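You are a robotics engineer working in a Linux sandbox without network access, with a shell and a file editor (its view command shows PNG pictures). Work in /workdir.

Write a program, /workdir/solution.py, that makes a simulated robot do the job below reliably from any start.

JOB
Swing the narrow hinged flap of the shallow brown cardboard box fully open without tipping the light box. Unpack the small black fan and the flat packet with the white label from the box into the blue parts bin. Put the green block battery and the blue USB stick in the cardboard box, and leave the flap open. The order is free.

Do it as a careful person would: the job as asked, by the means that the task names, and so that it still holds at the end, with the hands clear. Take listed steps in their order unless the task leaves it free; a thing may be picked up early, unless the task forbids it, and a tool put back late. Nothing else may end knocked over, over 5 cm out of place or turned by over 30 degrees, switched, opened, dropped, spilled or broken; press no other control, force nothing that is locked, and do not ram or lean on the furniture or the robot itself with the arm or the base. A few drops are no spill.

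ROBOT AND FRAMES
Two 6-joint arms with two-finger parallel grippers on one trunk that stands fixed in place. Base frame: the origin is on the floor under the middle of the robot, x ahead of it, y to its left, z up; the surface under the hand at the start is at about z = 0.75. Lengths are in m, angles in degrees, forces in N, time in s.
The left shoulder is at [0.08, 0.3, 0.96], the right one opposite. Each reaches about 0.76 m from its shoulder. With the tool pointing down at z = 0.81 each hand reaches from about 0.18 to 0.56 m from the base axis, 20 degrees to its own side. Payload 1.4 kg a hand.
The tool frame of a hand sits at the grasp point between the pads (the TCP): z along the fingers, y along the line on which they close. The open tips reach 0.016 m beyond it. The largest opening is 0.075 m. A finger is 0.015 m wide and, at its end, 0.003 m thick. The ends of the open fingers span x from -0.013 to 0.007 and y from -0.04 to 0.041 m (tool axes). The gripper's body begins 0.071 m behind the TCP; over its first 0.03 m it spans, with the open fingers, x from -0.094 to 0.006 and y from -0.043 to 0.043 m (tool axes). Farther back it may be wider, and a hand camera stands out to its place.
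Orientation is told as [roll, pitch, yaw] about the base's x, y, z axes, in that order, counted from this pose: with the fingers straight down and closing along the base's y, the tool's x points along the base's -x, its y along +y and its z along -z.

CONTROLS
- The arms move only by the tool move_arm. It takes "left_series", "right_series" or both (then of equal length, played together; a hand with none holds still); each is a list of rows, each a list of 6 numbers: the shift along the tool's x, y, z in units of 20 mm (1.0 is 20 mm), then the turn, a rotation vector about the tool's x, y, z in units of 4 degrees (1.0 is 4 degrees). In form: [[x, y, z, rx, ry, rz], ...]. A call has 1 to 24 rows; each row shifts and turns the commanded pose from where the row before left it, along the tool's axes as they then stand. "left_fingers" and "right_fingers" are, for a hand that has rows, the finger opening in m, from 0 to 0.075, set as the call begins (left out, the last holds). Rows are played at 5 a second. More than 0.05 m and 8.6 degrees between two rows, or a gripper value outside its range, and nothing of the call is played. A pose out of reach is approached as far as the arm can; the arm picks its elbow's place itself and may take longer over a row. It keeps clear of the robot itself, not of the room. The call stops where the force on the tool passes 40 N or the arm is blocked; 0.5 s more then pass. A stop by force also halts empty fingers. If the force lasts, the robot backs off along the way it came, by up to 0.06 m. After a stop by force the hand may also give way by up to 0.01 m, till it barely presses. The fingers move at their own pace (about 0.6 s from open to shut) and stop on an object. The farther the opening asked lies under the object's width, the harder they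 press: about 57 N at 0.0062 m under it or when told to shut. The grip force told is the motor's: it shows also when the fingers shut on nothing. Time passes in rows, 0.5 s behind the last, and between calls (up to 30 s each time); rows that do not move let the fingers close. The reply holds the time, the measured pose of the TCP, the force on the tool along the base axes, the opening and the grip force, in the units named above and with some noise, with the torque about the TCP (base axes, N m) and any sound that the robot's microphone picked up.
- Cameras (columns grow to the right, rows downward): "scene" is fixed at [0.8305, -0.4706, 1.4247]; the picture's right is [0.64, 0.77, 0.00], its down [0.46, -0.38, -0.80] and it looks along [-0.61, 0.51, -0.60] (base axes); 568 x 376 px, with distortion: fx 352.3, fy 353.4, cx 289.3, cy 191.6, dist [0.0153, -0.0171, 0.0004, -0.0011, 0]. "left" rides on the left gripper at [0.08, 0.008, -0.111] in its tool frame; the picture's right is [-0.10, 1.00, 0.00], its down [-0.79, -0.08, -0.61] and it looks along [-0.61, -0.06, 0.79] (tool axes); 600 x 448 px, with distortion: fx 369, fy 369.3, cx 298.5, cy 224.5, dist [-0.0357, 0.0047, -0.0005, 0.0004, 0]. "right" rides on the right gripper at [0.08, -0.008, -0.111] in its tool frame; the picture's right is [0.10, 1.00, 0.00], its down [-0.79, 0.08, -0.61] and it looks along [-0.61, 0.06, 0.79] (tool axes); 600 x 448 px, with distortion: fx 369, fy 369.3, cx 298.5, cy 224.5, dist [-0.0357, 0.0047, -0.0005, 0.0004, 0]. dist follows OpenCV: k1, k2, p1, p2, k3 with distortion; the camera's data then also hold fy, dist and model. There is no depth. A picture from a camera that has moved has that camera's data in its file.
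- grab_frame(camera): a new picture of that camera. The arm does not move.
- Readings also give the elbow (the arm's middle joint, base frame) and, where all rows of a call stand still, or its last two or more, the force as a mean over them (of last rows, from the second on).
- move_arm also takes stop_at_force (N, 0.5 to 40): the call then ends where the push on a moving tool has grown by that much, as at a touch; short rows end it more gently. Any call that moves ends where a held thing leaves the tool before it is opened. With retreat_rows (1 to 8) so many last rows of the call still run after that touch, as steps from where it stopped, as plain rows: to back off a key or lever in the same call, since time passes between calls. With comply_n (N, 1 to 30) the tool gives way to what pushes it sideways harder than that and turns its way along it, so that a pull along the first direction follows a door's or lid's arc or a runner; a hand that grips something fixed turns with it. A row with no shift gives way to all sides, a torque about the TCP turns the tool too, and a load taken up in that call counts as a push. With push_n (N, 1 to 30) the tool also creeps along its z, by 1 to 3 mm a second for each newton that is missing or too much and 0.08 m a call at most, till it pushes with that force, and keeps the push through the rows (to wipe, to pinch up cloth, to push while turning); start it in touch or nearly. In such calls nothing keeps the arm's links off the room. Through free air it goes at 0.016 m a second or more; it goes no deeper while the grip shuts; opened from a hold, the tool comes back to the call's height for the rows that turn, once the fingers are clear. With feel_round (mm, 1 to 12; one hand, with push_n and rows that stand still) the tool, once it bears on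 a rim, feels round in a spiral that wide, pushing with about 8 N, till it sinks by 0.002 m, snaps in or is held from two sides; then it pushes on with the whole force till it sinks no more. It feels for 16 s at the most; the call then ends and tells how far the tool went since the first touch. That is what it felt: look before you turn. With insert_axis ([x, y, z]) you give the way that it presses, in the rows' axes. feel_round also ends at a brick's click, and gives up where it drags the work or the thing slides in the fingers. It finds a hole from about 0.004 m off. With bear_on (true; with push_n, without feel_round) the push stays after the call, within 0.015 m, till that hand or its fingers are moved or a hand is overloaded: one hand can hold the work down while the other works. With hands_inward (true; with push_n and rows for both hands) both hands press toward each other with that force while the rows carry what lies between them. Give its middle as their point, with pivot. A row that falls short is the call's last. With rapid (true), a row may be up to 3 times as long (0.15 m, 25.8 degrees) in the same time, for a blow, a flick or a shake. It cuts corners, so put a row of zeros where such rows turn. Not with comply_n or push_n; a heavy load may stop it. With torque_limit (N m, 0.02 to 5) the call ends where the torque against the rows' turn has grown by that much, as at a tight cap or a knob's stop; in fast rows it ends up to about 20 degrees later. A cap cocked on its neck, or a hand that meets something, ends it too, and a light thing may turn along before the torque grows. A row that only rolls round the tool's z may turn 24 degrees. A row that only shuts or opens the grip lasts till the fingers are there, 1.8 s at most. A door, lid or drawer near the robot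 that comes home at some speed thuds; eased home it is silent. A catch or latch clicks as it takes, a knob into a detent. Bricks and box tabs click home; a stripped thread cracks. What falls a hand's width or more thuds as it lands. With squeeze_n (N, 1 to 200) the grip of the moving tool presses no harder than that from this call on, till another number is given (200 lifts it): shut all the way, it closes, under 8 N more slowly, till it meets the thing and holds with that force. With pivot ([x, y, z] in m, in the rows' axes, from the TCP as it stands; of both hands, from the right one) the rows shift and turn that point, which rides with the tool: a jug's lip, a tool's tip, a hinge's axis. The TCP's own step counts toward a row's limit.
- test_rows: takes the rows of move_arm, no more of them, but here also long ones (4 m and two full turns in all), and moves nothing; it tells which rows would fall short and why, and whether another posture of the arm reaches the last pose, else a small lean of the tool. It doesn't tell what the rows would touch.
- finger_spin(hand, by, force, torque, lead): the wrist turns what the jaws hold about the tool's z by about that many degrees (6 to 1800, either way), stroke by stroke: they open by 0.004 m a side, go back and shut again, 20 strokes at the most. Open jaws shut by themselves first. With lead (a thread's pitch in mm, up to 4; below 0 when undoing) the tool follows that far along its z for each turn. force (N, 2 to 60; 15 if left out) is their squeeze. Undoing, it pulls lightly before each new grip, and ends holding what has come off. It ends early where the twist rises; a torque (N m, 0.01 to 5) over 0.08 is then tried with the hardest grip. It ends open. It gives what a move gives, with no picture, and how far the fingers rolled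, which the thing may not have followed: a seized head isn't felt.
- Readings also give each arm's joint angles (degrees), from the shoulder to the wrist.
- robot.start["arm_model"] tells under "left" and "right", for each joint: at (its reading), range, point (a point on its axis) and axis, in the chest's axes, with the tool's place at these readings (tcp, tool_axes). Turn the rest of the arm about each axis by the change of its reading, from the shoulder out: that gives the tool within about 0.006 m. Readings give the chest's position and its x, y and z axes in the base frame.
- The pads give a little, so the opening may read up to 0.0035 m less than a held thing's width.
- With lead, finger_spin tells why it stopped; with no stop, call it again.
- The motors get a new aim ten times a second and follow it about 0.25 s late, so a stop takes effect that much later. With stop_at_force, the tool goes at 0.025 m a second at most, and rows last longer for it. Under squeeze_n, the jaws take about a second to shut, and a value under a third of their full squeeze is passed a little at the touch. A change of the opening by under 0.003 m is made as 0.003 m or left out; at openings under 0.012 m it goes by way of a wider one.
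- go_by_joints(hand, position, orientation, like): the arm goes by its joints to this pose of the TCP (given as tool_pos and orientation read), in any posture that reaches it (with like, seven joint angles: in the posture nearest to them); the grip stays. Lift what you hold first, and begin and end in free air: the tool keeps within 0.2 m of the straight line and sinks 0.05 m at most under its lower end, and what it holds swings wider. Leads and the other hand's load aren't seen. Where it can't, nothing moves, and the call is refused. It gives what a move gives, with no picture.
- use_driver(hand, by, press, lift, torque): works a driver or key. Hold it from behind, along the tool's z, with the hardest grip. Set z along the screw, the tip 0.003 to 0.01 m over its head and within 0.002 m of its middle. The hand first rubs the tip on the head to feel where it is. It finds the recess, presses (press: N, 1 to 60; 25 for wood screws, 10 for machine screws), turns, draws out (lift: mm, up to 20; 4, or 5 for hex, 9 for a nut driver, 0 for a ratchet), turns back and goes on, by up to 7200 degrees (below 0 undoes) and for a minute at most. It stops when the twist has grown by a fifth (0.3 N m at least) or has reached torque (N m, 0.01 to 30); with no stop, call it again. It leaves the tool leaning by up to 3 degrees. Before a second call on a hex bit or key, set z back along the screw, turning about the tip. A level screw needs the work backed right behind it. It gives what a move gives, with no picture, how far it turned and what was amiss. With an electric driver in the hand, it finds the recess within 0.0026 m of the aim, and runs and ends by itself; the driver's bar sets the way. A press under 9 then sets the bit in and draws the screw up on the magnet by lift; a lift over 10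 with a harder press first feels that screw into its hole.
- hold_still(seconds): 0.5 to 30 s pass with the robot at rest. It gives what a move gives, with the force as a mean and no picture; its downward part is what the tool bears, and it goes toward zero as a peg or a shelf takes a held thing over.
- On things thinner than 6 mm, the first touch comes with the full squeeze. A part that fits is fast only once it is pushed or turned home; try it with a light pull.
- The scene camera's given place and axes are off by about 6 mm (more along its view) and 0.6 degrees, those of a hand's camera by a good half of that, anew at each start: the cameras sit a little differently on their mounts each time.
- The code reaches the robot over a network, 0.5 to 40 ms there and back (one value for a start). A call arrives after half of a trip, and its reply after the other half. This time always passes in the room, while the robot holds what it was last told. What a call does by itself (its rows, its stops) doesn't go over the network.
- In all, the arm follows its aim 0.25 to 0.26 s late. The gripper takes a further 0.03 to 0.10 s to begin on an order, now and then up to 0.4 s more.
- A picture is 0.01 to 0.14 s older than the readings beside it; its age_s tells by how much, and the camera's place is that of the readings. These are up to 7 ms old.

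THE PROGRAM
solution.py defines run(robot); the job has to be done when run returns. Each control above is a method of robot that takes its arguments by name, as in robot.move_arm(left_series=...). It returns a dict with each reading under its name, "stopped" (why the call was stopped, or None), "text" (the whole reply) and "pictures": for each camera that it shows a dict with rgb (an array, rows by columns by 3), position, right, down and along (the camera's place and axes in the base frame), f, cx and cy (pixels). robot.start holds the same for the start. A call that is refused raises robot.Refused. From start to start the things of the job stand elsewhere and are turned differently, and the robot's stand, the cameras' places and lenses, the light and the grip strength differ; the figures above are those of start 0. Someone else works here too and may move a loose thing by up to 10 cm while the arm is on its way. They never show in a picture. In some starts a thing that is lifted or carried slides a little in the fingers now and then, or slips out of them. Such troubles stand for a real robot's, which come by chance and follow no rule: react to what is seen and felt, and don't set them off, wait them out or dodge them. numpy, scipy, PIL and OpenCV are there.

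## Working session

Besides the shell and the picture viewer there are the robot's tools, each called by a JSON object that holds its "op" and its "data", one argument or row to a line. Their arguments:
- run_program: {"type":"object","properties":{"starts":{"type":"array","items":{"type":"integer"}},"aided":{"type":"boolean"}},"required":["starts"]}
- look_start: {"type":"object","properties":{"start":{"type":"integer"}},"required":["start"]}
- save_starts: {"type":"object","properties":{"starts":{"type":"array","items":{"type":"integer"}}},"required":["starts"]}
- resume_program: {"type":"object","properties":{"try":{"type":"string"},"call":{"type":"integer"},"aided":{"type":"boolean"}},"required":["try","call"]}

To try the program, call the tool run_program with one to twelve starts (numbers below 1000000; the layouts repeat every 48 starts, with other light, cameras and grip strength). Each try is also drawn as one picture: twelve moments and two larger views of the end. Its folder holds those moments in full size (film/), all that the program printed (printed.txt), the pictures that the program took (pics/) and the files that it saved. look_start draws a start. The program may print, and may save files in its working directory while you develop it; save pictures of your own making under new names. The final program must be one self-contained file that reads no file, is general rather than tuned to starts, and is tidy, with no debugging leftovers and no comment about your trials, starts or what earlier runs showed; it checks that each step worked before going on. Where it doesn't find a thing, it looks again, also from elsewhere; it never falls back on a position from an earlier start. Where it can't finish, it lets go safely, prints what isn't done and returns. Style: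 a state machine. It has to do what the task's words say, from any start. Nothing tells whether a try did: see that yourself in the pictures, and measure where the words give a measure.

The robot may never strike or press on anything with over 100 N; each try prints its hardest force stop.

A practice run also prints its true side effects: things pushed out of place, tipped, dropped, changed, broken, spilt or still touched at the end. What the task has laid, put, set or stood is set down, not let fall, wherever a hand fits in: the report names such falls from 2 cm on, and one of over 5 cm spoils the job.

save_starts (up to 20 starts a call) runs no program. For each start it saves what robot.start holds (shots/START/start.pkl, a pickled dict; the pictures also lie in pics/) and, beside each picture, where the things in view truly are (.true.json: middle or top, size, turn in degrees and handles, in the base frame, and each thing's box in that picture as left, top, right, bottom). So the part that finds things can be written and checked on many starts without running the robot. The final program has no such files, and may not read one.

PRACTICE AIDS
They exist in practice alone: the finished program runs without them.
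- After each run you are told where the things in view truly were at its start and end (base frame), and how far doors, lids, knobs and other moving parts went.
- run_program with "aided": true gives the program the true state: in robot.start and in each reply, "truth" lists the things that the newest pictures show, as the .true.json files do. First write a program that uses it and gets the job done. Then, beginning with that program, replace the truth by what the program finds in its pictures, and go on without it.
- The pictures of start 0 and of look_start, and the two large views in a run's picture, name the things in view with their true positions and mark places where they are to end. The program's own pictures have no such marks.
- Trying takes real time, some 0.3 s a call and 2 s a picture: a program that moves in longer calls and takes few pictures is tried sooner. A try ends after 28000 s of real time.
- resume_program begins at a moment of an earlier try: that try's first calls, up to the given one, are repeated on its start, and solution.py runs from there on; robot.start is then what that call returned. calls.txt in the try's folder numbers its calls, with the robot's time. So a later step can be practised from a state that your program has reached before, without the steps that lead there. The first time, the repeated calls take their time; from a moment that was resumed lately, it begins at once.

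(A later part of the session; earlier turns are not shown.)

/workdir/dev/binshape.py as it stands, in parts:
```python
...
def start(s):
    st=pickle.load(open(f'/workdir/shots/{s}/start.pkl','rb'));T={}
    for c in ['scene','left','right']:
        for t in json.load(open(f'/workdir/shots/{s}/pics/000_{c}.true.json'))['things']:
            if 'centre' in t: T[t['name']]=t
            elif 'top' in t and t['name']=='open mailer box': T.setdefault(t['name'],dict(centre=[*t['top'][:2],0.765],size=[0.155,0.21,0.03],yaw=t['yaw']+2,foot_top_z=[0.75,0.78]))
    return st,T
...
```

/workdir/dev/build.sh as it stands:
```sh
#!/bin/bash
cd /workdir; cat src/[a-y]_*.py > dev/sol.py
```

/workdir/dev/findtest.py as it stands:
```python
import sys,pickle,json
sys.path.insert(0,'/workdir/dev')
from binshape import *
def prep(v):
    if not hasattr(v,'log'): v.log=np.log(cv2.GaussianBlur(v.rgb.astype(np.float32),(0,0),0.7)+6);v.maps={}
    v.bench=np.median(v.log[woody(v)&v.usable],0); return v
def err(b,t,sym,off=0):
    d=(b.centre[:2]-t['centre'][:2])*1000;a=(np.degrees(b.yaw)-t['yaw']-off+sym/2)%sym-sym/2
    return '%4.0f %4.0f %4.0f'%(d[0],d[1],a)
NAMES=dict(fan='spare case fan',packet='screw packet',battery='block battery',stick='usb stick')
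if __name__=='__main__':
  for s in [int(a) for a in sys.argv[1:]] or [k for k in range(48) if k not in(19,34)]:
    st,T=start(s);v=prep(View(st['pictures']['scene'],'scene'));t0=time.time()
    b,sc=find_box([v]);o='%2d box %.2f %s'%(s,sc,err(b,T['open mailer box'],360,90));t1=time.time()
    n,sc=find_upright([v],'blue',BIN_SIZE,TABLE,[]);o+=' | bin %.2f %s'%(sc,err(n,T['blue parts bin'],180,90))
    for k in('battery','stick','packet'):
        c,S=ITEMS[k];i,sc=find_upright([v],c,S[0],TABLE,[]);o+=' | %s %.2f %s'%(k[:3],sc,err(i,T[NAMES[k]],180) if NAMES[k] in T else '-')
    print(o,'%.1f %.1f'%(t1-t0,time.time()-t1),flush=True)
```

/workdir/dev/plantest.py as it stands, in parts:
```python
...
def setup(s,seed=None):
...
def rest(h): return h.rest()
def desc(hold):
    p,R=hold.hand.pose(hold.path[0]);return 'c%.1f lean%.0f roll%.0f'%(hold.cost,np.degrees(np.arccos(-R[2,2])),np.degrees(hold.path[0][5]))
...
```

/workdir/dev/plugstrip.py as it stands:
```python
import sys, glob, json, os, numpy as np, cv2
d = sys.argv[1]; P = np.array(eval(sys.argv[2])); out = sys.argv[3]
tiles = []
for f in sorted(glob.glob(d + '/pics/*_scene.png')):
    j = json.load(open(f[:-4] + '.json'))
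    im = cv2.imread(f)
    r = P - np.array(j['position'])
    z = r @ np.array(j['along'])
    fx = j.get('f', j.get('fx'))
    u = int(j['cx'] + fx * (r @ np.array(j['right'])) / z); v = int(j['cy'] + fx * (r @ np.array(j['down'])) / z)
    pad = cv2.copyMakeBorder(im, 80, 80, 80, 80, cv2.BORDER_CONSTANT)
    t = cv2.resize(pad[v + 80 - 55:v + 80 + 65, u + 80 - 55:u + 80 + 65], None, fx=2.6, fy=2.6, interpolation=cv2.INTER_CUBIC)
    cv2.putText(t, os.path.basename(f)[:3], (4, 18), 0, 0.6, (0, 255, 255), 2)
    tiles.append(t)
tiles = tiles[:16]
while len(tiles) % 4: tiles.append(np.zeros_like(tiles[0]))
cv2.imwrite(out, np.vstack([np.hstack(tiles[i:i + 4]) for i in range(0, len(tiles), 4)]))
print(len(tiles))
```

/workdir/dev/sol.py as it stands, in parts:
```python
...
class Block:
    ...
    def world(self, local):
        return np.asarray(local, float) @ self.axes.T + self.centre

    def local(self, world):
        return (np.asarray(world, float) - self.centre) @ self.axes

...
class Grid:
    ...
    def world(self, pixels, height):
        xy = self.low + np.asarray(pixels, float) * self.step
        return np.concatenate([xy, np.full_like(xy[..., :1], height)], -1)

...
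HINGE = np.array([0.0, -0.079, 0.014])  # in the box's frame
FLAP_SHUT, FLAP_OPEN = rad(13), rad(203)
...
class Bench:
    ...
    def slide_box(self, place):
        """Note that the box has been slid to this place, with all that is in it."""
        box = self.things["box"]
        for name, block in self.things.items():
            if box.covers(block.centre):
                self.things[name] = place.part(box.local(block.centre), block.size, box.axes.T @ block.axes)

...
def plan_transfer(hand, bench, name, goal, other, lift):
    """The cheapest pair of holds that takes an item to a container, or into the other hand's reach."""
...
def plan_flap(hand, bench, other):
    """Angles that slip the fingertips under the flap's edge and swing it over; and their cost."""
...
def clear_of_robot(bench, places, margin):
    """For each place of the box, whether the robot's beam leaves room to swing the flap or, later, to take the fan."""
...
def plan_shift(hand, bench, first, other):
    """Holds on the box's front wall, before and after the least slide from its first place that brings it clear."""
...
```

```bash
cd /workdir && export OMP_NUM_THREADS=1 && python dev/plugstrip.py runs/038_start261 "[0.23,-0.53,0.755]" /tmp/plug261.png; ls runs/038_start261/pics/*.png | xargs -n1 basename | tr '\n' ' '
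```

```text
16
000_left.png 000_right.png 000_scene.png 002_scene.png 006_scene.png 009_right.png 011_right.png 015_right.png 018_right.png 020_right.png 024_right.png 027_right.png 031_right.png 036_left.png 039_left.png 044_left.png 046_left.png 049_left.png 051_left.png 054_left.png 056_scene.png 059_right.png 062_right.png 075_right.png 078_right.png 079_scene.png 090_right.png 092_right.png 097_scene.png 098_right.png 100_right.png 108_scene.png 109_right.png 118_right.png 119_scene.png 124_scene.png 125_right.png 127_right.png 134_scene.png 135_right.png 144_right.png 145_scene.png 148_scene.png 149_right.png 151_right.png 158_scene.png 159_right.png 168_right.png 169_scene.png 172_scene.png 173_right.png 175_right.png 182_scene.png 183_right.png 190_right.png 191_scene.png 193_right.png 195_right.png 
```

```bash
cd /workdir && sed -n 1,27p src/a_geometry.py && sed -n 1,10p src/g_planning.py && sed -n 258,334p src/g_planning.py && sed -n 1,47p src/h_job.py && sed -n 250,356p src/h_job.py
```

```text
"""Open the box's flap, move the fan and the packet to the bin, and put the battery and the stick in the box.

The hands first look over the bench, to learn where they and the things truly are. The right hand then
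swings the flap open. Each item is carried by one hand or, where no hand reaches both ends of its way,
set down on free bench for the other. Every step is checked by sight or feel. Job is the state machine.

Lengths are in metres and angles in radians; places are in the base frame unless told otherwise.
"""
import copy
import itertools
from dataclasses import dataclass, replace

import cv2
import numpy as np
from scipy import ndimage, optimize, sparse
from scipy.sparse.csgraph import connected_components
from scipy.spatial.distance import cdist
from scipy.spatial.transform import Rotation

TABLE = 0.75                    # height of the bench top
OPEN = 0.075                    # largest finger opening
TIP = 0.016                     # the fingertips reach this far beyond the TCP
UP = np.array([0.0, 0.0, 1.0])
DOWN = np.diag([-1.0, 1.0, -1.0])       # tool axes at roll = pitch = yaw = 0
rad = np.radians


# ---------------------------------------------------------------- planning

OVER_CLUTTER = TABLE + 0.06     # the hands travel above this
RISES = np.array([0.0, 0.012, 0.025, 0.04, 0.06, 0.085, 0.11])      # steps from a hold up to its hover pose
DEEP_RISES = np.array([0.0, 0.012, 0.025, 0.04, 0.07, 0.11, 0.15])
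LOW = 3                         # the step at which the hand takes its last look
WALL_OPENING = 0.034            # of the fingers, to take the box by a wall
DRAG = 0.04                     # an item that cannot be taken is drawn this far at a time


    if index is None:
        return None, total
    return [Hold(hand, path[index], 0.0, end, None, total) for path, end in zip(paths, ends)], total


def flap_stroke(along, lean, last_lean):
    """Places of the shut fingers' tips in the box's frame, and their lean toward its middle, that swing the flap."""
    width = np.interp(along, *FLAP_ENDS.T)
    radius = width - 0.011
    dip = [(width + 0.045, 0.085), (width + 0.025, 0.04), (width + 0.012, 0.005), (width + 0.008, -0.013),
           (radius, -0.013), (radius, 0.0)]
    swing = np.linspace(rad(20), FLAP_OPEN + rad(6), 12)        # the soft arm trails, and gives way at the stop
    arc = np.c_[np.cos(swing), np.sin(swing)] * radius + np.outer(ramp(swing, rad(160), rad(60)), [0, 0.002])
    away = arc[-1] + [[0, 0.02], [0.01, 0.06], [0.03, 0.11]]
    section = np.vstack([dip, arc, away])
    leans = np.interp(np.r_[[0] * len(dip), swing, [np.inf] * len(away)], rad([70, 190]), [lean, last_lean])
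    return HINGE + np.c_[np.full(len(section), along), section], leans


def plan_flap(hand, bench, other):
    """Angles that slip the fingertips under the flap's edge and swing it over; and their cost."""
    box, blocks = bench.things["box"], bench.obstacles("flap") + other.blocks(other.rest())
    strokes = combinations(np.arange(-0.08, 0.071, 0.01), rad([45, 38]), rad([15, 28]))
    turns = combinations(rad([0, -12, 12, -24, 24, -33, 33]), rad([0, 20, -20, 180, 200, 160]))
    tips, leans = (np.repeat(part, len(turns), 0) for part in zip(*[flap_stroke(*stroke) for stroke in strokes]))
    (along, lean, last_lean), (pitch, roll) = np.repeat(strokes, len(turns), 0).T, np.tile(turns, (len(strokes), 1)).T
    tool = turn(np.outer(pitch, [0, 1, 0])) @ spin(roll) @ DOWN
    axes = box.axes @ turn(leans[..., None] * [-1, 0, 0]) @ tool[:, None]
    positions = box.world(tips) - TIP * axes[..., 2]
    paths = hand.angles(positions, axes)
    costs = strain(hand, paths[:, 1:-2]) + ((along - 0.05) / 0.08) ** 2 + (pitch / rad(16)) ** 2
    costs += 2 * (lean < rad(40)) + (last_lean > rad(20)) + 10 * np.sin(roll) ** 2
    costs[axes[:, 0, :, 0] @ box.axes[:, 1] > 0.01] = np.inf         # the fingers' broad side must not face the flap
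    free = np.ix_(np.isfinite(costs), [0, -2, -1])
    paths[free] = hand.leaning(positions[free], axes[free])
    index, total = cheapest(costs + strain(hand, paths), lambda chosen: crowding(
        path_gaps(hand, paths[chosen][:, np.r_[:6, 9:21:3, 17]], blocks, 0.0, floor=TABLE).min(1)), batch=24)
    return (None if index is None else paths[index]), total


def clear_of_robot(bench, places, margin):
    """For each place of the box, whether the robot's beam leaves room to swing the flap or, later, to take the fan."""
    box, fan = bench.things["box"], bench.things.get("fan")
    if bench.flap_shut():
        edges = np.array([flap_edge(angle) for angle in rad(np.arange(20, 161, 10))])
        needed = np.linspace(edges[:, 0], edges[:, 1], 30).reshape(-1, 3)
    elif fan and box.covers(fan.centre):
        needed = box.local(fan.centre) + spin(rad(np.arange(0, 360, 5))) @ [0.053, 0, 0.06]
    else:
        return np.ones(len(places), bool)
    beam = ROBOT[0].grown([margin, margin, 0.003])
    return np.array([beam.distance(place.world(needed)).min() > 0 for place in places])


def plan_shift(hand, bench, first, other):
    """Holds on the box's front wall, before and after the least slide from its first place that brings it clear."""
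    box, span = bench.things["box"], np.arange(-0.035, 0.036, 0.005)
    moves = combinations(span, span, rad(np.arange(-21, 22, 3)))
    moves = moves[norm(moves[:, :2]) < 0.036]
    places = [first.part(move * [1, 1, 0], box.size, axes) for move, axes in zip(moves, spin(moves[:, 2]))]
    corner = HINGE + [BOX_SIZE[0] / 2, 0, 0]            # a lead runs through the flap here, and is dragged along
    costs = (norm(moves[:, :2]) / 0.04) ** 2 + (moves[:, 2] / rad(22)) ** 2
    costs += (norm([place.world(corner) - first.world(corner) for place in places]) / 0.02) ** 2
    goal = places[np.argmin(costs + 100 * ~clear_of_robot(bench, places, 0.016 if bench.flap_shut() else 0.01))]
    along, pitch, roll = combinations([0.02, 0.04, 0.06], rad([0, -15, 15]), [0, np.pi]).T
    grips = np.c_[along, np.full((len(along), 2), (box.size[1:] - [WALLS["box"][1], 0]) / 2)]
    tool = turn(np.outer(pitch, [0, 1, 0])) @ spin(roll) @ DOWN
    paths = [ways_up(hand, block.world(grips), block.axes @ tool, False) for block in (box, goal)]
    blocks = bench.obstacles() + other.blocks(other.rest())
    costs = sum(strain(hand, path) for path in paths) + (pitch / rad(15)) ** 2 + norm(paths[0][:, 0] - hand.now) / 2
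    index, _ = cheapest(np.nan_to_num(costs, nan=np.inf), lambda chosen: crowding(
        path_gaps(hand, paths[0][chosen], blocks, WALL_OPENING).min(1)))
    if index is None:
        raise Trouble("the box cannot be slid clear of the robot")
    return [Hold(hand, path[index], WALL_OPENING, block, None, 0.0) for path, block in zip(paths, (box, goal))]


# ---------------------------------------------------------------- the job

SQUEEZE = 30            # N, on an item
WALL_SQUEEZE = 15       # N, on the box's wall
ATTEMPTS = 5            # failures allowed for each part of the job
MOST_STATES = 150       # the job ends after so many steps, whatever happens
RELAY = 8.0             # the cost of handing an item over by way of the bench
LIFTS = {0.0: 0.0, 0.014: 11.0, 0.028: 17.0}        # the cost of letting an item go this far above the floor


class Job:
    """The state machine: each state is a method that returns the next one."""

    def __init__(self, robot):
        self.robot = robot
        self.troubles = Trouble, robot.Refused, ValueError, cv2.error       # the last two: a fit without a solution
        self.left, self.right = Hand(robot, "left"), Hand(robot, "right")
        self.bench = Bench()
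        self.random = np.random.default_rng(0)
        self.tones = {"scene": [], "left": [], "right": []}
        self.scene_pose = None
        self.margin = 0.0               # for the error of the first sight of the box
        self.first_box = None           # where the box stood before the hands touched it
        self.surveyed = False
        self.failures = dict.fromkeys(["survey", "flap", *ITEMS], 0)
        self.relays = dict.fromkeys(ITEMS, 0)
        self.dropped = set()            # items that fell, and have not been set down since
        self.task = "survey"
        self.grasp = self.goal = self.lift = self.release = None
        self.hidden = False             # the item is in its place, but the hand cannot see it on its way down
        self.shifts = self.inspections = 0

    def run(self):
        state = self.survey
        for _ in range(MOST_STATES):
            try:
                state = state()
            except self.troubles as trouble:
                print(f"{self.task}: {trouble}")
                self.failures[self.task] += 1
                state = self.recover if self.failures[self.task] < 2 * ATTEMPTS else None
            if state is None:
                break
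        self.leave()

    # ------------------------------------------------------------ looking

            bench.note_clutter(view)
        self.surveyed = True
        return self.choose

    def undone(self):
        return (["flap"] if self.bench.flap_shut() else []) + [name for name in ITEMS if not self.bench.stowed(name)]

    def open_tasks(self):
        """What is still worth trying. An item that fell into its container is taken up and set down, too."""
        tasks = [task for task in sorted(self.dropped) + self.undone() if self.failures[task] < ATTEMPTS]
        return [task for task in tasks if task != "fan" or not self.bench.flap_shut()]

    def choose(self):
        """Take up the first open task, the flap before all; one that has failed twice lets the others go ahead."""
        tasks = self.open_tasks()
        if not tasks:
            return self.inspect
        if "flap" in tasks:
            self.task = "flap"
            return self.open_flap
        self.task = min(tasks, key=lambda name: (name in self.bench.things, self.failures[name] // 2))
        return self.approach if self.task in self.bench.things else self.seek

    def seek(self):
        """Nothing is taken up while an item is unaccounted for, since it may lie in the way."""
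        self.find(self.task)
        return self.choose

    def look_at_flap(self, tilt):
        """A picture of the box from above, tilted by this much to face the hinge."""
        box = self.bench.things["box"]
        return self.look_at(box.world(HINGE / 2), self.right, toward=box.axes @ [0, np.sin(tilt), np.cos(tilt)])

    def see_box(self):
        """A picture from above in which the box has been located."""
        for _ in range(3):
            view = self.look_at_flap(rad(-4))
            if view and self.bench.locate("box", [view]):
                return view
            self.park(self.right)
            self.bench.locate("box", [self.overview()], anywhere=True)
        raise Trouble("the box is not to be seen")

    def open_flap(self):
        """Slip the shut fingertips under the flap's edge, and take it round the hinge to its stop."""
        bench, hand = self.bench, self.right
        view = self.see_box()
        bench.locate("packet", [view])
        bench.locate_covered_fan([view])
        if self.box_is_cramped():
            return self.shift_box
        path, _ = plan_flap(hand, bench, self.left)
        if path is None:
            raise Trouble("the flap is out of reach")
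        hand.fingers(0.0, squeeze_n=SQUEEZE)
        self.travel(hand, path[0])
        if bench.notice_move("box", [self.look(hand), self.overview()], doubt=0.1):
            raise Trouble("the box has been moved")
        self.move(hand, path[1:3], 0.015)
        hand.anchor()
        for steps in (path[2:4], path[4:5]):
            self.move(hand, steps, 0.005)
            if hand.miss(steps[-1]) > 0.009:
                raise Trouble("the fingers met something under the flap")
        self.move(hand, path[5:18], 0.007)
        self.move(hand, path[18:], 0.02)
        bench.flap = FLAP_OPEN
        hand.fingers(OPEN)
        return self.check_flap

    def box_is_cramped(self):
        return self.shifts < 5 and not clear_of_robot(self.bench, [self.bench.things["box"]], 0.004)[0]

    def shift_box(self):
        """The box lies partly under the robot's own beam: take it by its front wall and slide it a little."""
        bench, hand = self.bench, self.right
        self.shifts += 1
        before, after = plan_shift(hand, bench, self.first_box, self.left)
        hand.fingers(before.opening)
        self.travel(hand, before.path[-1])
        if bench.notice_move("box", [self.look(hand)], doubt=0.1):
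            raise Trouble("the box has been moved")
        self.move(hand, before.path[:LOW - 1:-1], 0.015)
        if self.lower(hand, before.path) > 0.009:
            raise Trouble("the fingers met something on the way down")
        hand.fingers(0.0, squeeze_n=WALL_SQUEEZE)
        if not hand.shut:
            self.move(hand, after.path[:1], 0.004)
            bench.slide_box(after.item)
        hand.fingers(after.opening)
        self.rise(hand, 0.88)
        hand.fingers(OPEN)
        return self.open_flap if bench.flap_shut() else self.check_flap

    def check_flap(self):
        bench, before = self.bench, self.bench.things["box"]
        views = list(filter(None, [self.see_box(), self.look_at_flap(rad(35))]))
        stayed = norm(bench.things["box"].centre - before.centre) < MOVED
        bench.flap = flap_angle(views, bench.things["box"], 0.75 * stayed)
        if bench.flap_shut():
            raise Trouble(f"it stands at {np.degrees(bench.flap):.0f} degrees")
        for name in ("fan", "packet"):
            if not bench.stowed(name) and not bench.locate(name, views):
                bench.lose(name)
        return self.shift_box if self.box_is_cramped() else self.choose

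    def plan(self):
```

```bash
cd /workdir && sed -n 1,163p src/f_bench.py && sed -n 1,21p src/g_planning.py | tail -12
```

```text
# ---------------------------------------------------------------- what stands on the bench

GOALS = {"fan": "bin", "packet": "bin", "battery": "box", "stick": "box"}
WALLS = {"box": (0.007, 0.0075), "bin": (0.011, 0.007)}         # thickness at the ends and at the sides
SURE = {"box": 0.25, "bin": 0.35, "fan": 0.5, "packet": 0.5, "battery": 0.5, "stick": 0.45}      # least scores
LEADS = {"box": 0.1, "bin": 0.03}       # by how much a container has to fit a new place better than its old one
MOVED = 0.015                   # less than this may be the error of a view


def padded(name, block):
    """An item with what sticks out of its coloured body: the plug, at either end, or the terminals."""
    extra = {"stick": 0.014, "battery": 0.003}.get(name, 0.0)
    return block.grown(extra * (block.size == block.size.max()))


class Bench:
    """Where the things are, as last seen."""

    def __init__(self):
        self.things = {}
        self.lost = {}                  # where things were last, that are no longer there
        self.flap = FLAP_SHUT
        self.backdrop = []
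        self.grid = Grid(*BENCH, 0.003)
        self.bare = np.zeros(self.grid.size[::-1], np.float32)      # 1 bare wood, -1 cluttered, 0 not seen

    def mark_backdrop(self, margin=0.0):
        """Keep-out space behind the flap, which the upright computer and its leads take."""
        computer = self.things["box"].part([-0.0675, -0.271, 0.154], [0.405, 0.104, 0.34], spin(rad(17)))
        plugs = computer.part([0.22, 0, -0.065], [0.04, 0.1, 0.21])
        self.backdrop = [computer.grown(margin), plugs.grown(margin)]

    def walls(self, name):
        block, (end, side) = self.things[name], WALLS[name]
        length, width, height = block.size
        return ([block.part([sign * (length - end) / 2, 0, 0], [end, width, height]) for sign in (-1, 1)]
                + [block.part([0, sign * (width - side) / 2, 0], [length, side, height]) for sign in (-1, 1)])

    def flap_shut(self):
        return self.flap < FLAP_OPEN - rad(15)

    def flap_block(self):
        axes, width = turn([self.flap, 0, 0]), FLAP_ENDS[:, 1].max()
        return self.things["box"].part(HINGE + axes[:, 1] * width / 2, [BOX_SIZE[0], width, 0.003], axes)

    def obstacles(self, *but):
        blocks = list(self.backdrop)
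        for name, block in self.things.items():
            if name not in but:
                blocks += self.walls(name) if name in WALLS else [padded(name, block)]
        if "box" in self.things and not {"box", "flap"} & set(but):
            blocks.append(self.flap_block())
        return blocks

    def container(self, point):
        """The name of the container that stands under a point, or None."""
        return next((name for name in WALLS if name in self.things and self.things[name].covers(point)), None)

    def floor(self, point):
        return TABLE + FLOOR * bool(self.container(point))

    def stowed(self, name):
        """Whether an item lies wholly in its container."""
        item, container = self.things.get(name), self.things.get(GOALS[name])
        return bool(item and container and container.covers(item.corners(), 0.002).all())

    def screens(self, name):
        """What may hide a thing in a picture."""
        blocks = self.obstacles(name, *[other for other in ITEMS if name in WALLS])
        return blocks + ROBOT

    def search(self, name, views, last, within=0.115):
        """The best fit of a thing in the views, near its last place or anywhere, and its score."""
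        screens, near = self.screens(name), last and last.centre
        if name == "box":
            return find_box(views, near, within, last and last.yaw, shut=self.flap_shut() and not last)
        if name == "bin":
            return find_bin(views, screens, near, within, last and last.yaw)
        colour, sizes = ITEMS[name]
        if colour == "blue" and "bin" in self.things:       # in a picture it would run into the bin
            views = [view.without(self.things["bin"].grown(0.004)) for view in views]
        foot = self.floor(near) if last else TABLE
        looks = [(sizes[0], True)] * (name == "fan") + [(size, False) for size in sizes]
        fits = [find_upright(views, colour, size, foot, screens, near, within, hub) for size, hub in looks]
        usual = tuple(last.size) if last else sizes[0]
        best = np.argmax([fit[1] + 0.1 * (size == usual) + 0.08 * hub for fit, (size, hub) in zip(fits, looks)])
        place, (size, hub) = fits[best][0].centre, looks[best]
        if self.floor(place) != foot:
            return find_upright(views, colour, size, self.floor(place), screens, place, 0.008, hub)
        return fits[best]

    def search_box(self, view):
        """The box in one view, where nothing is known yet.

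        From afar its rim is faint, so a fit counts for more that holds the packet, with the dark fan toward the flap.
        """
        packet, score = self.search("packet", [view], None)
        grid, fits = Grid(packet.centre - 0.05, packet.centre + 0.05, 0.002), []
        dark = grid.warp(view, colour_map(view, "dark"), LEVEL) > 0.5
        if score > SURE["packet"] and dark.any():
            x, y, _ = grid.points(0.0)[dark].mean(0) - packet.centre
            yaw = np.arctan2(x, -y)
            box, score = find_box([view], packet.centre + spin(yaw) @ [0, -0.02, 0], 0.02, yaw)
            fits.append((box, score + 0.2))
        return max(fits + [find_box([view])], key=lambda fit: fit[1])

    def refit(self, name, views):
        """Search from the last place, where a move has to fit clearly better than staying put."""
        last = self.things.get(name)
        block, score = self.search(name, views, last)
        if last and norm(block.centre - last.centre) > MOVED:
            stay = self.search(name, views, last, 0.01)
            if score < (stay[1] + LEADS[name] if name in LEADS else max(stay[1] + 0.15, SURE[name] + 0.1)):
                return stay
        return block, score

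    def locate(self, name, views, anywhere=False, doubt=0.0):
        """Update a thing's place from the views, and tell whether it was seen."""
        block, score = self.refit(name, views)
        if score < SURE[name] - doubt and name in self.things and anywhere:
            block, score = self.search(name, views, None)
        if score >= SURE[name] - doubt:
            self.things[name] = block
        return score >= SURE[name] - doubt

    def notice_move(self, name, views, doubt=0.0):
        """Update a thing's place only if it is clearly no longer there, and tell whether so."""
        block, score = self.refit(name, views)
        moved = score > SURE[name] - doubt and norm(block.centre - self.things[name].centre) > MOVED
        if moved:
            self.things[name] = block
        return moved

    def locate_covered_fan(self, views):
        """Under the shut flap only the fan's place along the hinge shows; take it to reach back to the wall."""
        box, size = self.things["box"], ITEMS["fan"][1][0]
        fan, score = find_upright(views, "dark", size, TABLE + FLOOR, self.walls("box"), box.centre, 0.06)
        if score > 0.25:
            place = box.world([box.local(fan.centre)[0], HINGE[1] + WALLS["box"][1] + size[1] / 2, 0])
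            self.things["fan"] = Block.upright(place, box.yaw, size, TABLE + FLOOR)

    def slide_box(self, place):
        """Note that the box has been slid to this place, with all that is in it."""
        box = self.things["box"]
        for name, block in self.things.items():
            if box.covers(block.centre):
                self.things[name] = place.part(box.local(block.centre), block.size, box.axes.T @ block.axes)

    def lose(self, name):
        if name in self.things:
            self.lost[name] = self.things.pop(name).centre

    def note_clutter(self, view):
        seen = visible(view, self.grid, TABLE, [block.grown(0.006) for block in self.obstacles() + ROBOT])
        seen &= norm(self.grid.points(TABLE) - view.position) < 1.5 * (view.position[2] - TABLE)
        self.bare[seen] = 2 * self.grid.warp(view, colour_map(view, "wood"), TABLE)[seen] - 1

    def room(self, points, unseen_counts):
        """Level distance of points from clutter."""
        free = ndimage.median_filter(self.bare, 3) > (0.2 if unseen_counts else -0.2)
        return lookup(ndimage.distance_transform_edt(free) * self.grid.step, self.grid.pixel(points))



def crowding(gap):
    """The cost of coming this near to something."""
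    return np.where(gap > 0.002, 0.5 * (np.maximum(0.015 - gap, 0) / 0.004) ** 2, np.inf)


def strain(hand, paths):
    """The cost of joints near their ends, for each path."""
    slack = hand.slack(paths).min(-1)
    return np.where(slack > rad(1.5), (np.maximum(rad(5) - slack, 0) / rad(3)) ** 2, np.inf)
```

View /tmp/plug261.png

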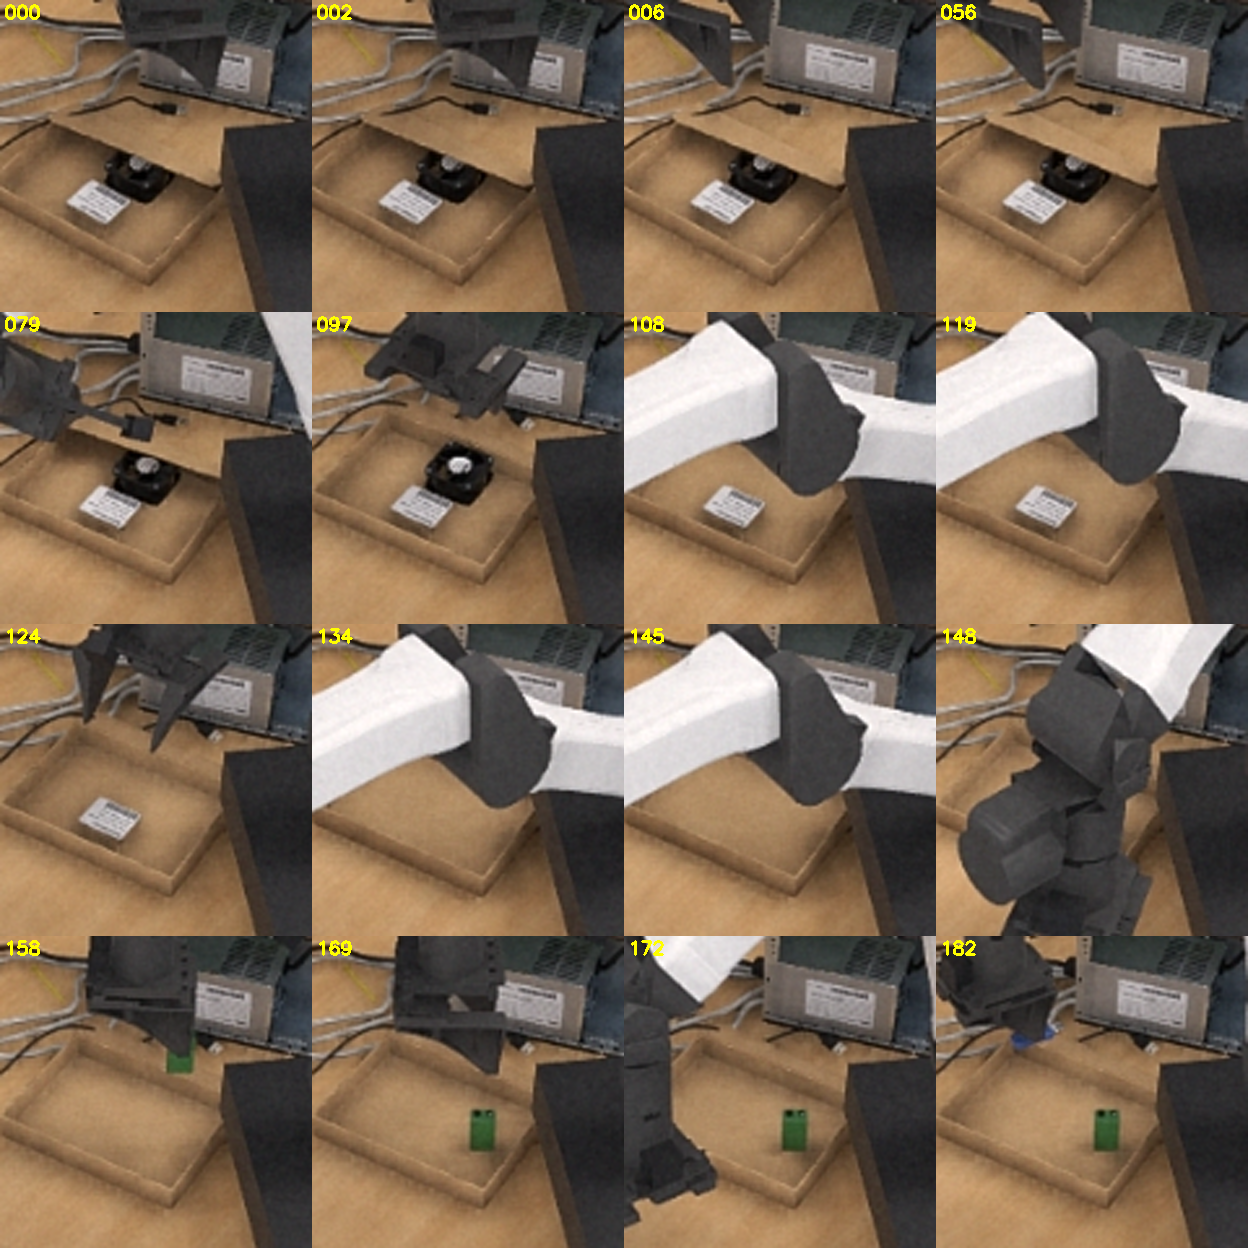

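```bash
cd /workdir && cp solution.py final_2300.py && cat dev/mk.sh && cat dev/plantest.py | head -70 && ls dev shots | tr '\n' ' ' && sed -n 1,18p src/d_finding.py && sed -n 194,200p src/d_finding.py && sed -n 1,9p src/e_hands.py
```

```text
#!/bin/bash
cd /workdir; dev/build.sh
if [ "$1" = final ]; then cp dev/sol.py solution.py; else cat dev/sol.py dev/debug.py $1 > solution.py; fi
python -m py_compile solution.py && wc -l solution.py
import sys,types
sys.path.insert(0,'/workdir/dev')
from findtest import *
def setup(s,seed=None):
    st,T=start(s);robot=types.SimpleNamespace(start=st)
    H={h:Hand(robot,h) for h in('left','right')}
    if seed is not None:
        r=np.random.default_rng(seed)
        for h in H.values(): h.zero=r.normal(size=6)*rad([1,0.7,0.7,1.5,1.5,3])
    B=Bench();t=T['open mailer box'];box=B.things['box']=Block.upright(t['centre'],rad(t['yaw']+90),BOX_SIZE);B.mark_backdrop()
    t=T['blue parts bin'];B.things['bin']=Block.upright(t['centre'],rad(t['yaw']+90),BIN_SIZE)
    for k in ITEMS:
        t=T[NAMES[k]];B.things[k]=Block.upright(t['centre'],rad(t['yaw']),ITEMS[k][1][0],t['foot_top_z'][0])
    P=B.grid.points(TABLE);L=box.local(P);L=L@spin(rad(-2))
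    bare=(L[...,0]>-0.21)
    for c,sz,yw in(((0.075,0.206),(0.135,0.032),100),((0.07,0.42),(0.204,0.034),94),((0.2,0.3),(0.2,0.6),0)):
        bare&=~Block.upright(c,rad(yw),(*sz,1)).covers(L)
    B.bare=np.float32(2*bare-1);H['right'].heading=box.yaw+rad(8)
    return st,H,B
def rest(h): return h.rest()
def desc(hold):
    p,R=hold.hand.pose(hold.path[0]);return 'c%.1f lean%.0f roll%.0f'%(hold.cost,np.degrees(np.arccos(-R[2,2])),np.degrees(hold.path[0][5]))
if __name__=='__main__':
  for s in map(int,sys.argv[1:]):
    st,H,B=setup(s,s);rnd=np.random.default_rng(0);o=[];t0=time.time()
    for h in H.values():
        try:
            g0=h.gaps(h.now[None],B.obstacles(),OPEN)[0];p,g=plan_route(h,rest(h),B.obstacles(),rnd);o.append('%s %.0f>%.0f'%(h.name[0],g0*1000,g.min()*1000))
        except Trouble as e: o.append(str(e))
        h.now=rest(h)
    R,L=H['right'],H['left']
    bx=B.things['box']
    def shift():
      if not clear_of_robot(B,[B.things['box']],0.004)[0]:
        R.now=R.aim=R.rest();a,b=plan_shift(R,B,bx,L);g=b.item;cn=HINGE+[0.105,0,0]
        o.append('shift %s %.0f corner %s %s'%((bx.local(g.centre)[:2]*1000).round(),np.degrees(g.yaw-bx.yaw),((bx.local(g.world(cn))-cn)[:2]*1000).round(),desc(a)));B.slide_box(g)
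    shift()
    p,c=plan_flap(R,B,L);o.append('flap %.1f x%.2f'%(c,B.things['box'].local(R.pose(p[4])[0])[0] if p is not None else 9));B.flap=FLAP_OPEN;shift()
    print(s,' '.join(o),'%.1fs'%(time.time()-t0))
    for k in GOALS:
        o=[];t0=time.time()
        for leg in range(2):
            opts=[(plan_transfer(a,B,k,GOALS[k],b),a,b,GOALS[k]) for a,b in((R,L),(L,R))]
            o.append('direct %.1f %.1f'%(opts[0][0][1],opts[1][0][1]))
            if min(x[0][1] for x in opts)>12 and leg==0:
                rel=[(plan_transfer(a,B,k,None,b),a,b,None) for a,b in((R,L),(L,R))];opts+=[((x[0][0],x[0][1]+8),*x[1:]) for x in rel]
            (g,c),a,b,goal=min(opts,key=lambda x:x[0][1])
            if g is None: o.append('FAIL');break
            r=plan_release(a,B,k,g.item.size,g.held,goal,b);B.things[k]=r.item
            o.append('%s[%s]->%s[%s] %s;'%(a.name[0],desc(g),goal,desc(r),(B.things[goal].local(r.item.centre)[:2] if goal else r.item.centre[:2]).round(2)))
            if goal: break
        print('   ',k,' '.join(o),'%.1fs'%(time.time()-t0),flush=True)
dev: __pycache__ binfit.py binfit2.py binmove.py binshape.py boxtest.py build.sh calchk.py calreg.py calrep.py caltest.py calz.py camerr.py carry_scores.py colstat.py crop.py debug.py ed.py farbin.py findtest.py firstbox.py fitkin.py flapmove.py glance.py gview.py handtest.py lag.py lagfit.py layout.py lib0.py mapshow.py memtest.py mk.sh mont.py moves.py movetest.py odd.py plantest.py plugstrip.py reachtest.py recal.py reliefshow.py rundbg.py runsum.sh scores.py sfm.py shape.py sol.py summ.py summ2.py t1.py t2.py t3.py tips.py woodtest.py x_binshift.py x_fault.py x_flap.py x_flaplog.py x_glance.py x_lag.py x_resume.py x_tilt.py  shots: 0 1 10 11 12 13 14 15 16 17 18 2 20 21 22 23 24 25 26 27 28 29 3 30 31 32 33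 35 36 37 38 39 4 40 41 42 43 44 45 46 47 5 6 7 8 9 # ---------------------------------------------------------------- finding things

BOX_SIZE = (0.21, 0.155, 0.03)          # x runs along the hinge, y from the hinge to the opposite wall
BIN_SIZE = (0.235, 0.148, 0.125)
FLOOR = 0.004                           # thickness of either one's bottom
HINGE = np.array([0.0, -0.079, 0.014])  # in the box's frame
FLAP_SHUT, FLAP_OPEN = rad(13), rad(203)
FLAP_ENDS = np.array([[-0.095, 0.032], [0.105, 0.052]])     # place along the hinge, and width there
HUB = 0.0118                            # radius of the fan's label
BENCH = np.array([[0.1, -0.65], [0.75, 0.6]])               # where things are searched for

# What each item looks like: its colour, and its body's size in each way that it can rest.
ITEMS = {"fan": ("dark", [(0.06, 0.06, 0.025), (0.06, 0.025, 0.06)]),
         "packet": ("white", [(0.055, 0.045, 0.012)]),
         "battery": ("green", [(0.026, 0.018, 0.045), (0.045, 0.026, 0.018), (0.045, 0.018, 0.026)]),
         "stick": ("blue", [(0.044, 0.018, 0.009), (0.044, 0.009, 0.018)])}




def flap_edge(angle):
    """The ends of the flap's free edge in the box's frame."""
    return HINGE + np.c_[FLAP_ENDS[:, 0], np.outer(FLAP_ENDS[:, 1], [np.cos(angle), np.sin(angle)])]


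# ---------------------------------------------------------------- the hands

ROBOT = [Block(np.array([0.05, 0.0, 0.825]), np.eye(3), np.array([0.22, 0.86, 0.05])),      # the shoulder beam
         Block(np.array([-0.05, 0.0, 1.1]), np.eye(3), np.array([0.06, 0.06, 0.5])),        # the pole
         Block(np.array([0.06, 0.3, 0.92]), np.eye(3), np.array([0.1, 0.1, 0.16])),         # the shoulders
         Block(np.array([0.06, -0.3, 0.92]), np.eye(3), np.array([0.1, 0.1, 0.16]))]
LAG = rad(np.array([0.2, 0.62, 0.35, 0.2, 0.28, 0.28]))     # friction holds a moving joint this far back
```

```bash
cd /workdir && cat dev/debug.py && sed -n 56,108p src/e_hands.py && sed -n 136,192p src/h_job.py
```

```text
# ================================================================ development only
import pickle as _pk, time as _tm, os as _os
_log=open('log.txt','w',buffering=1);_views=[];_moves=[];_J=[None];_truth={}
_N=dict(fan='spare case fan',packet='screw packet',battery='block battery',stick='usb stick',box='open mailer box',bin='blue parts bin')
_clock=[0.0,0]
_t0=_tm.time()
def _p(*a): print('%4.0f/%.0f #%d'%(_clock[0],_tm.time()-_t0,_clock[1]),*a,file=_log)
def _f(v,n=0): return '['+' '.join(('%.'+str(n)+'f')%x for x in np.ravel(v))+']'
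class _Robot:
    def __init__(s,r): s.r=r;s.start=r.start;s.Refused=r.Refused;s.note(r.start)
    def note(s,o):
        _clock[0]=o.get('clock',_clock[0]);s.last=o
        for t in o.get('truth') or []:
            if 'centre' in t: _truth[t['name']]=t
    def __getattr__(s,k):
        def f(**kw):
            if _clock[0]>1000 or _clock[1]>700: raise SystemExit('cut off')
            _clock[1]+=1;o=getattr(s.r,k)(**kw);s.note(o)
            if k=='move_arm':
                _moves.append((kw,{x:o[x] for x in o if x not in('pictures','text','truth')}))
                odd={x:o[x] for x in o if 'sound' in x or 'reach' in x or 'heard' in x}
                if o['stopped'] or odd: _p('   !!',o['stopped'],odd)
            return o
        return f
_play=Hand.play
def _play2(s,path,*a,**o):
    r=_play(s,path,*a,**o);p,R=s.pose(s.now);d=p-s.pose(path[-1])[0];l=s.robot.last
    _p('    play',s.name[0],len(path),_f(p*1000),'miss',_f(d*1000,1),'w%.1f'%(s.width*1000),'F',_f(l[s.name+'_contact_force']),{k:round(v,3) for k,v in o.items()} or '');return r
Hand.play=_play2
_toned=Job.toned
def _toned2(s,v):
    _toned(s,v);v.n=len(_views);_views.append(v);_p('    view',v.n,v.camera)
    if s.surveyed:
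        for k in range(len(_views)): _views[k]=_pack(_views[k])
    return v
def _pack(v):
    if isinstance(v,dict): return v
    return dict({k:getattr(v,k) for k in 'camera angles opening lens shape position axes told bench n'.split()},png=cv2.imencode('.png',v.rgb)[1],usable=np.packbits(v.usable))
Job.toned=_toned2
_search=Bench.search
def _search2(s,name,views,last,*a):
    b,sc=_search(s,name,views,last,*a);t=_truth.get(_N[name]);e=''
    if t: e='err '+_f((b.centre-t['centre'])*1000)
    _p('  stay' if a else '  see',name,[v.n for v in views][:3],'%.2f'%sc,_f(b.centre*1000),'yaw %.0f'%np.degrees(b.yaw),_f(b.size*1000),e,'moved '+_f((b.centre-last.centre)[:2]*1000) if last else '');return b,sc
Bench.search=_search2
_ff=flap_fits
def flap_fits(v,b,A):
    f=_ff(v,b,A);r=b.local(v.position)-HINGE;_p('  fits dir%4.0f'%np.degrees(np.arctan2(r[2],r[1])),''.join(' 123456789#'[int(np.clip(x,0,1)*10)] for x in f));return f
def _wrap(name):
    f=getattr(Job,name)
    def g(s,*a,**k):
        _J[0]=s;_p(name.upper(),s.task,*[x for x in a if isinstance(x,str)]);t=_tm.process_time()
        try: r=f(s,*a,**k)
        except Trouble as e: _p('TROUBLE',e);raise
        if name=='plan' and r:
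            g_=s.grasp;p,R=g_.hand.pose(g_.path[0]);_p('  plan',g_.hand.name,'->',s.goal,'cost %.1f lean %.0f roll %.0f open %.0f'%(g_.cost,np.degrees(np.arccos(-R[2,2])),np.degrees(g_.path[0][5]),g_.opening*1000),'cpu %.1f'%(_tm.process_time()-t))
        if name=='check_flap': _p('  flap %.0f'%np.degrees(s.bench.flap))
        if name=='carry': _p('  release cost %.1f'%s.release.cost,_f(s.release.item.centre*1000))
        if name=='calibrate':
            for h in(s.left,s.right): _p('  cal',h.name,_f(np.degrees(h.zero),1),_f(h.shift*1000,1),'mount',_f((h.mount[0]-h.told_mount[0])*1000,1))
            _p('  box',_f(s.bench.things['box'].centre*1000),'%.1f'%np.degrees(s.bench.things['box'].yaw),'cpu %.1f'%(_tm.process_time()-t))
        return r
    setattr(Job,name,g)
for _n in 'survey calibrate open_flap shift_box drag check_flap let_go plan approach pick carry place recover inspect leave find confirm'.split(): _wrap(_n)
def _save():
    j=_J[0];keep='camera angles opening lens shape position axes told bench n'.split()
    _pk.dump(dict(views=[_pack(v) for v in _views],
        things={k:vars(b) for k,b in j.bench.things.items()},bare=j.bench.bare,hands={h.name:(h.zero,h.shift,h.mount) for h in(j.left,j.right)},scene=j.scene_pose,moves=_moves,start={x:v for x,v in j.robot.start.items() if x not in('pictures','text')}),open('dbg.pkl','wb'))
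def run(robot):
    try: Job(_Robot(robot)).run()
    finally:
        _save();import resource;_p('peak MB',resource.getrusage(0).ru_maxrss//1024,'cpu %.0f'%_tm.process_time())
        view.position, view.axes = self.camera(view.angles)
        view.hide_gripper(*self.pose(view.angles), self.held)
        return view

    def play(self, path, **options):
        """Send one call through these angles, leading each joint by its lag; tells why it ended early, if so."""
        commands = [self.aim + LAG * self.way]
        for before, angles in zip([self.aim, *path], path):
            self.way = np.where(np.abs(angles - before) > rad(0.04), np.sign(angles - before), self.way)
            commands.append(angles + LAG * self.way)
        positions, axes, _ = self.chain(np.array(commands))
        back = axes[:-1].transpose(0, 2, 1)
        rows = np.c_[apply(back, np.diff(positions, axis=0)) / 0.02, rotvec(back @ axes[1:]) / rad(4)]
        reply = self.robot.move_arm(**{f"{self.name}_series": rows.tolist()}, **options)
        self.read(reply)
        stopped = reply["stopped"] or next((key for key in reply if "out of reach" in key), None)
        self.aim = self.now if stopped else path[-1]
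        self.way *= not reply["stopped"]
        return stopped

    def anchor(self, share=0.55):
        """In free air: let the next move make up for the last one's miss, of which about half is lasting sag."""
        self.aim = self.aim + share * (self.now - self.aim)

    def follow(self, path, step=0.04, **options):
        """Move along angles, easing in and out, with rows of at most this length (one, or one a waypoint)."""
        path = np.vstack([self.aim, path])
        at = np.linspace(0, len(path) - 1, 6 * len(path) - 5)
        path = np.array([np.interp(at, np.arange(len(path)), joint) for joint in path.T]).T
        positions, axes, _ = self.chain(path)
        step = np.repeat(step, 6) if np.ndim(step) else step
        turned = np.maximum(norm(rotvec(axes[:-1].transpose(0, 2, 1) @ axes[1:])), np.abs(np.diff(path.T)).max(0) / 2)
        effort = np.r_[0, np.cumsum(np.maximum(norm(np.diff(positions, axis=0)) / step,
                                               turned / np.minimum(rad(7), 8 * step)) + 1e-9)]
        calls = int(effort[-1] // 20) + 1
        rows = np.arange(max(6, int(effort[-1] / calls) + 5))
        speeds = np.minimum(np.minimum((rows + 1) / 2, (rows[::-1] + 0.5) / 5), 1)      # a sudden halt overshoots
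        for call in range(calls):
            marks = effort[-1] * (call + np.cumsum(speeds) / speeds.sum()) / calls
            stopped = self.play(np.array([np.interp(marks, effort, joint) for joint in path.T]).T, **options)
            if stopped:
                return stopped
        return None

    def miss(self, angles):
        return norm(self.pose(angles)[0] - self.pose(self.now)[0])

    def above(self, angles):
        return self.pose(self.now)[0][2] - self.pose(angles)[0][2]

    def fingers(self, opening, **options):
        self.play([self.aim] * 2, **{f"{self.name}_fingers": float(opening)}, **options)

    def other(self, hand):
        return self.left if hand is self.right else self.right

    def move(self, hand, path, step=0.04, **options):
        stopped = hand.follow(path, step, **options)
        if stopped:
            raise Trouble(f"the {hand.name} hand was stopped: {stopped}")

    def travel(self, hand, angles, *avoid):
        if np.abs(angles - hand.now).max() > rad(1):
            other = self.other(hand)
            blocks = [*self.bench.obstacles(), *other.blocks(other.now), *avoid]
            path, gaps = plan_route(hand, angles, blocks, self.random)
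            self.move(hand, path, np.clip(gaps + 0.005, 0.012, 0.04))
            if hand.miss(angles) > 0.025:
                raise Trouble(f"the {hand.name} hand was held up on its way")
            hand.anchor()

    def park(self, hand):
        if np.abs(hand.rest() - hand.now).max() > rad(8):
            self.travel(hand, hand.rest())

    def rise(self, hand, height):
        """Straight up to this height."""
        position, axes = hand.pose(hand.now)
        if position[2] < height:
            way = np.linspace(position, [*position[:2], height], 8)[1:]
            path = hand.leaning(way, np.array([axes] * len(way)))
            hand.follow(path[hand.slack(path) > 0], 0.015)

    def lower(self, hand, path):
        """The last steps down to a hold. The arm is soft, so what is in the way holds it up: tells by how much."""
        hand.anchor()
        self.move(hand, path[LOW:0:-1], 0.008)
        if hand.above(path[1]) < 0.009:
            self.move(hand, path[:1], 0.003)
        return hand.above(path[0])

    def press(self, hand, angles):
        """If the hand hangs a little above these angles, go down again by as much."""
        if 0.002 < hand.above(angles) < 0.009:
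            hand.anchor(1.0)
            self.move(hand, [angles], 0.003)

    def let_go(self, hand):
        """Set the held item down right below the hand."""
        position, axes = hand.pose(hand.now)
        drop = (position + hand.held.corners() @ axes.T)[:, 2].min() - TABLE
        for way in np.linspace(position, position - drop * UP, int(drop / 0.02) + 2)[1:]:
            angles = hand.leaning(way, axes)
            if hand.slack(angles) < 0 or hand.follow([angles], 0.005) or hand.above(angles) > 0.009:
                break
        hand.fingers(min(OPEN, hand.width + 0.012))
        hand.held = None
        self.rise(hand, position[2])

    # ------------------------------------------------------------ states
```

```bash
cd /workdir && export OMP_NUM_THREADS=1 && dev/build.sh && cat > dev/shifttest.py <<'E'
import sys
sys.path.insert(0,'/workdir/dev')
from plantest import *
for s in map(int,sys.argv[1:]):
    st,H,B=setup(s,s);R,L=H['right'],H['left'];o=[]
    for h in H.values(): h.now=h.aim=h.rest()
    bx=B.things['box']
    def shift():
      if not clear_of_robot(B,[B.things['box']],0.004)[0]:
        a,b=plan_shift(R,B,bx,L);g=b.item;cn=HINGE+[0.105,0,0]
        o.append('| shift %s %.0fdeg corner %s %s'%((bx.local(g.centre)[:2]*1000).round(),np.degrees(g.yaw-bx.yaw),((bx.local(g.world(cn))-cn)[:2]*1000).round(),desc(a)));B.slide_box(g)
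    shift()
    p,c=plan_flap(R,B,L);o.append('| flap %.1f'%c);B.flap=FLAP_OPEN;shift()
    g,c=plan_transfer(R,B,'fan','bin',L,0.0);g2,c2=plan_transfer(R,B,'fan',None,L,0.0);o.append('| fan %.1f %.1f'%(c,c2))
    print(s,bx.centre[:2].round(3),'%.0f'%np.degrees(bx.yaw),*o,flush=True)
E
python dev/shifttest.py 3 10 13 14 47 6 21 23 29; python - <<'E'
import sys
sys.path.insert(0,'/workdir/dev')
from plantest import *
import collections
d=collections.defaultdict(list)
for s in range(48):
    if s in(19,34): continue
    st,T=start(s);t=T['open mailer box'];d[(tuple(np.round(t['centre'][:2],3)),t['yaw'])].append(s)
for k,v in d.items(): print([float(x) for x in k[0]],k[1],v)
E
```

```text
3 [ 0.24 -0.42] -43 | shift [ -5. -35.] 18deg corner [14.  1.] c0.0 lean0 roll22 | flap 3.5 | shift [15. 20.] -9deg corner [1. 5.] c0.0 lean0 roll4 | fan 6.2 7.8
10 [ 0.24 -0.42] -43 | shift [ -5. -35.] 18deg corner [14.  1.] c0.0 lean0 roll23 | flap 3.5 | shift [15. 20.] -9deg corner [1. 5.] c0.0 lean0 roll5 | fan 3.3 8.3
13 [ 0.24 -0.42] -43 | shift [ -5. -35.] 18deg corner [14.  1.] c0.0 lean0 roll22 | flap 3.5 | shift [15. 20.] -9deg corner [1. 5.] c0.0 lean0 roll4 | fan 3.3 4.7
14 [ 0.24 -0.42] -43 | shift [ -5. -35.] 18deg corner [14.  1.] c0.0 lean0 roll23 | flap 3.5 | shift [15. 20.] -9deg corner [1. 5.] c0.0 lean0 roll5 | fan 3.3 7.7
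47 [ 0.24 -0.42] -43 | shift [ -5. -35.] 18deg corner [14.  1.] c0.0 lean0 roll19 | flap 3.5 | shift [15. 20.] -9deg corner [1. 5.] c0.0 lean0 roll1 | fan 3.3 6.2
6 [ 0.28 -0.45] -43 | flap 1.1 | fan 3.3 13.6
21 [ 0.28 -0.45] -43 | flap 1.1 | fan 3.3 11.1
23 [ 0.28 -0.45] -43 | flap 1.1 | fan 3.3 14.1
29 [ 0.28 -0.45] -43 | flap 1.1 | fan 3.3 12.2
[0.415, -0.175] -88.0 [0]
[0.465, -0.175] -88.0 [1, 8, 24, 36]
[0.615, -0.175] -88.0 [2, 25, 30]
[0.24, -0.417] -133.0 [3, 10, 13, 14, 47]
[0.465, -0.125] -88.0 [4, 18, 20, 26, 41, 42, 45]
[0.515, -0.125] -88.0 [5, 27, 28, 43]
[0.276, -0.453] -133.0 [6, 21, 23, 29]
[0.565, -0.125] -88.0 [7, 9, 16, 33, 37, 38, 44, 46]
[0.615, -0.075] -88.0 [11]
[0.515, -0.175] -88.0 [12, 15, 17, 22, 32, 35, 39, 40]
[0.465, -0.225] -88.0 [31]
```

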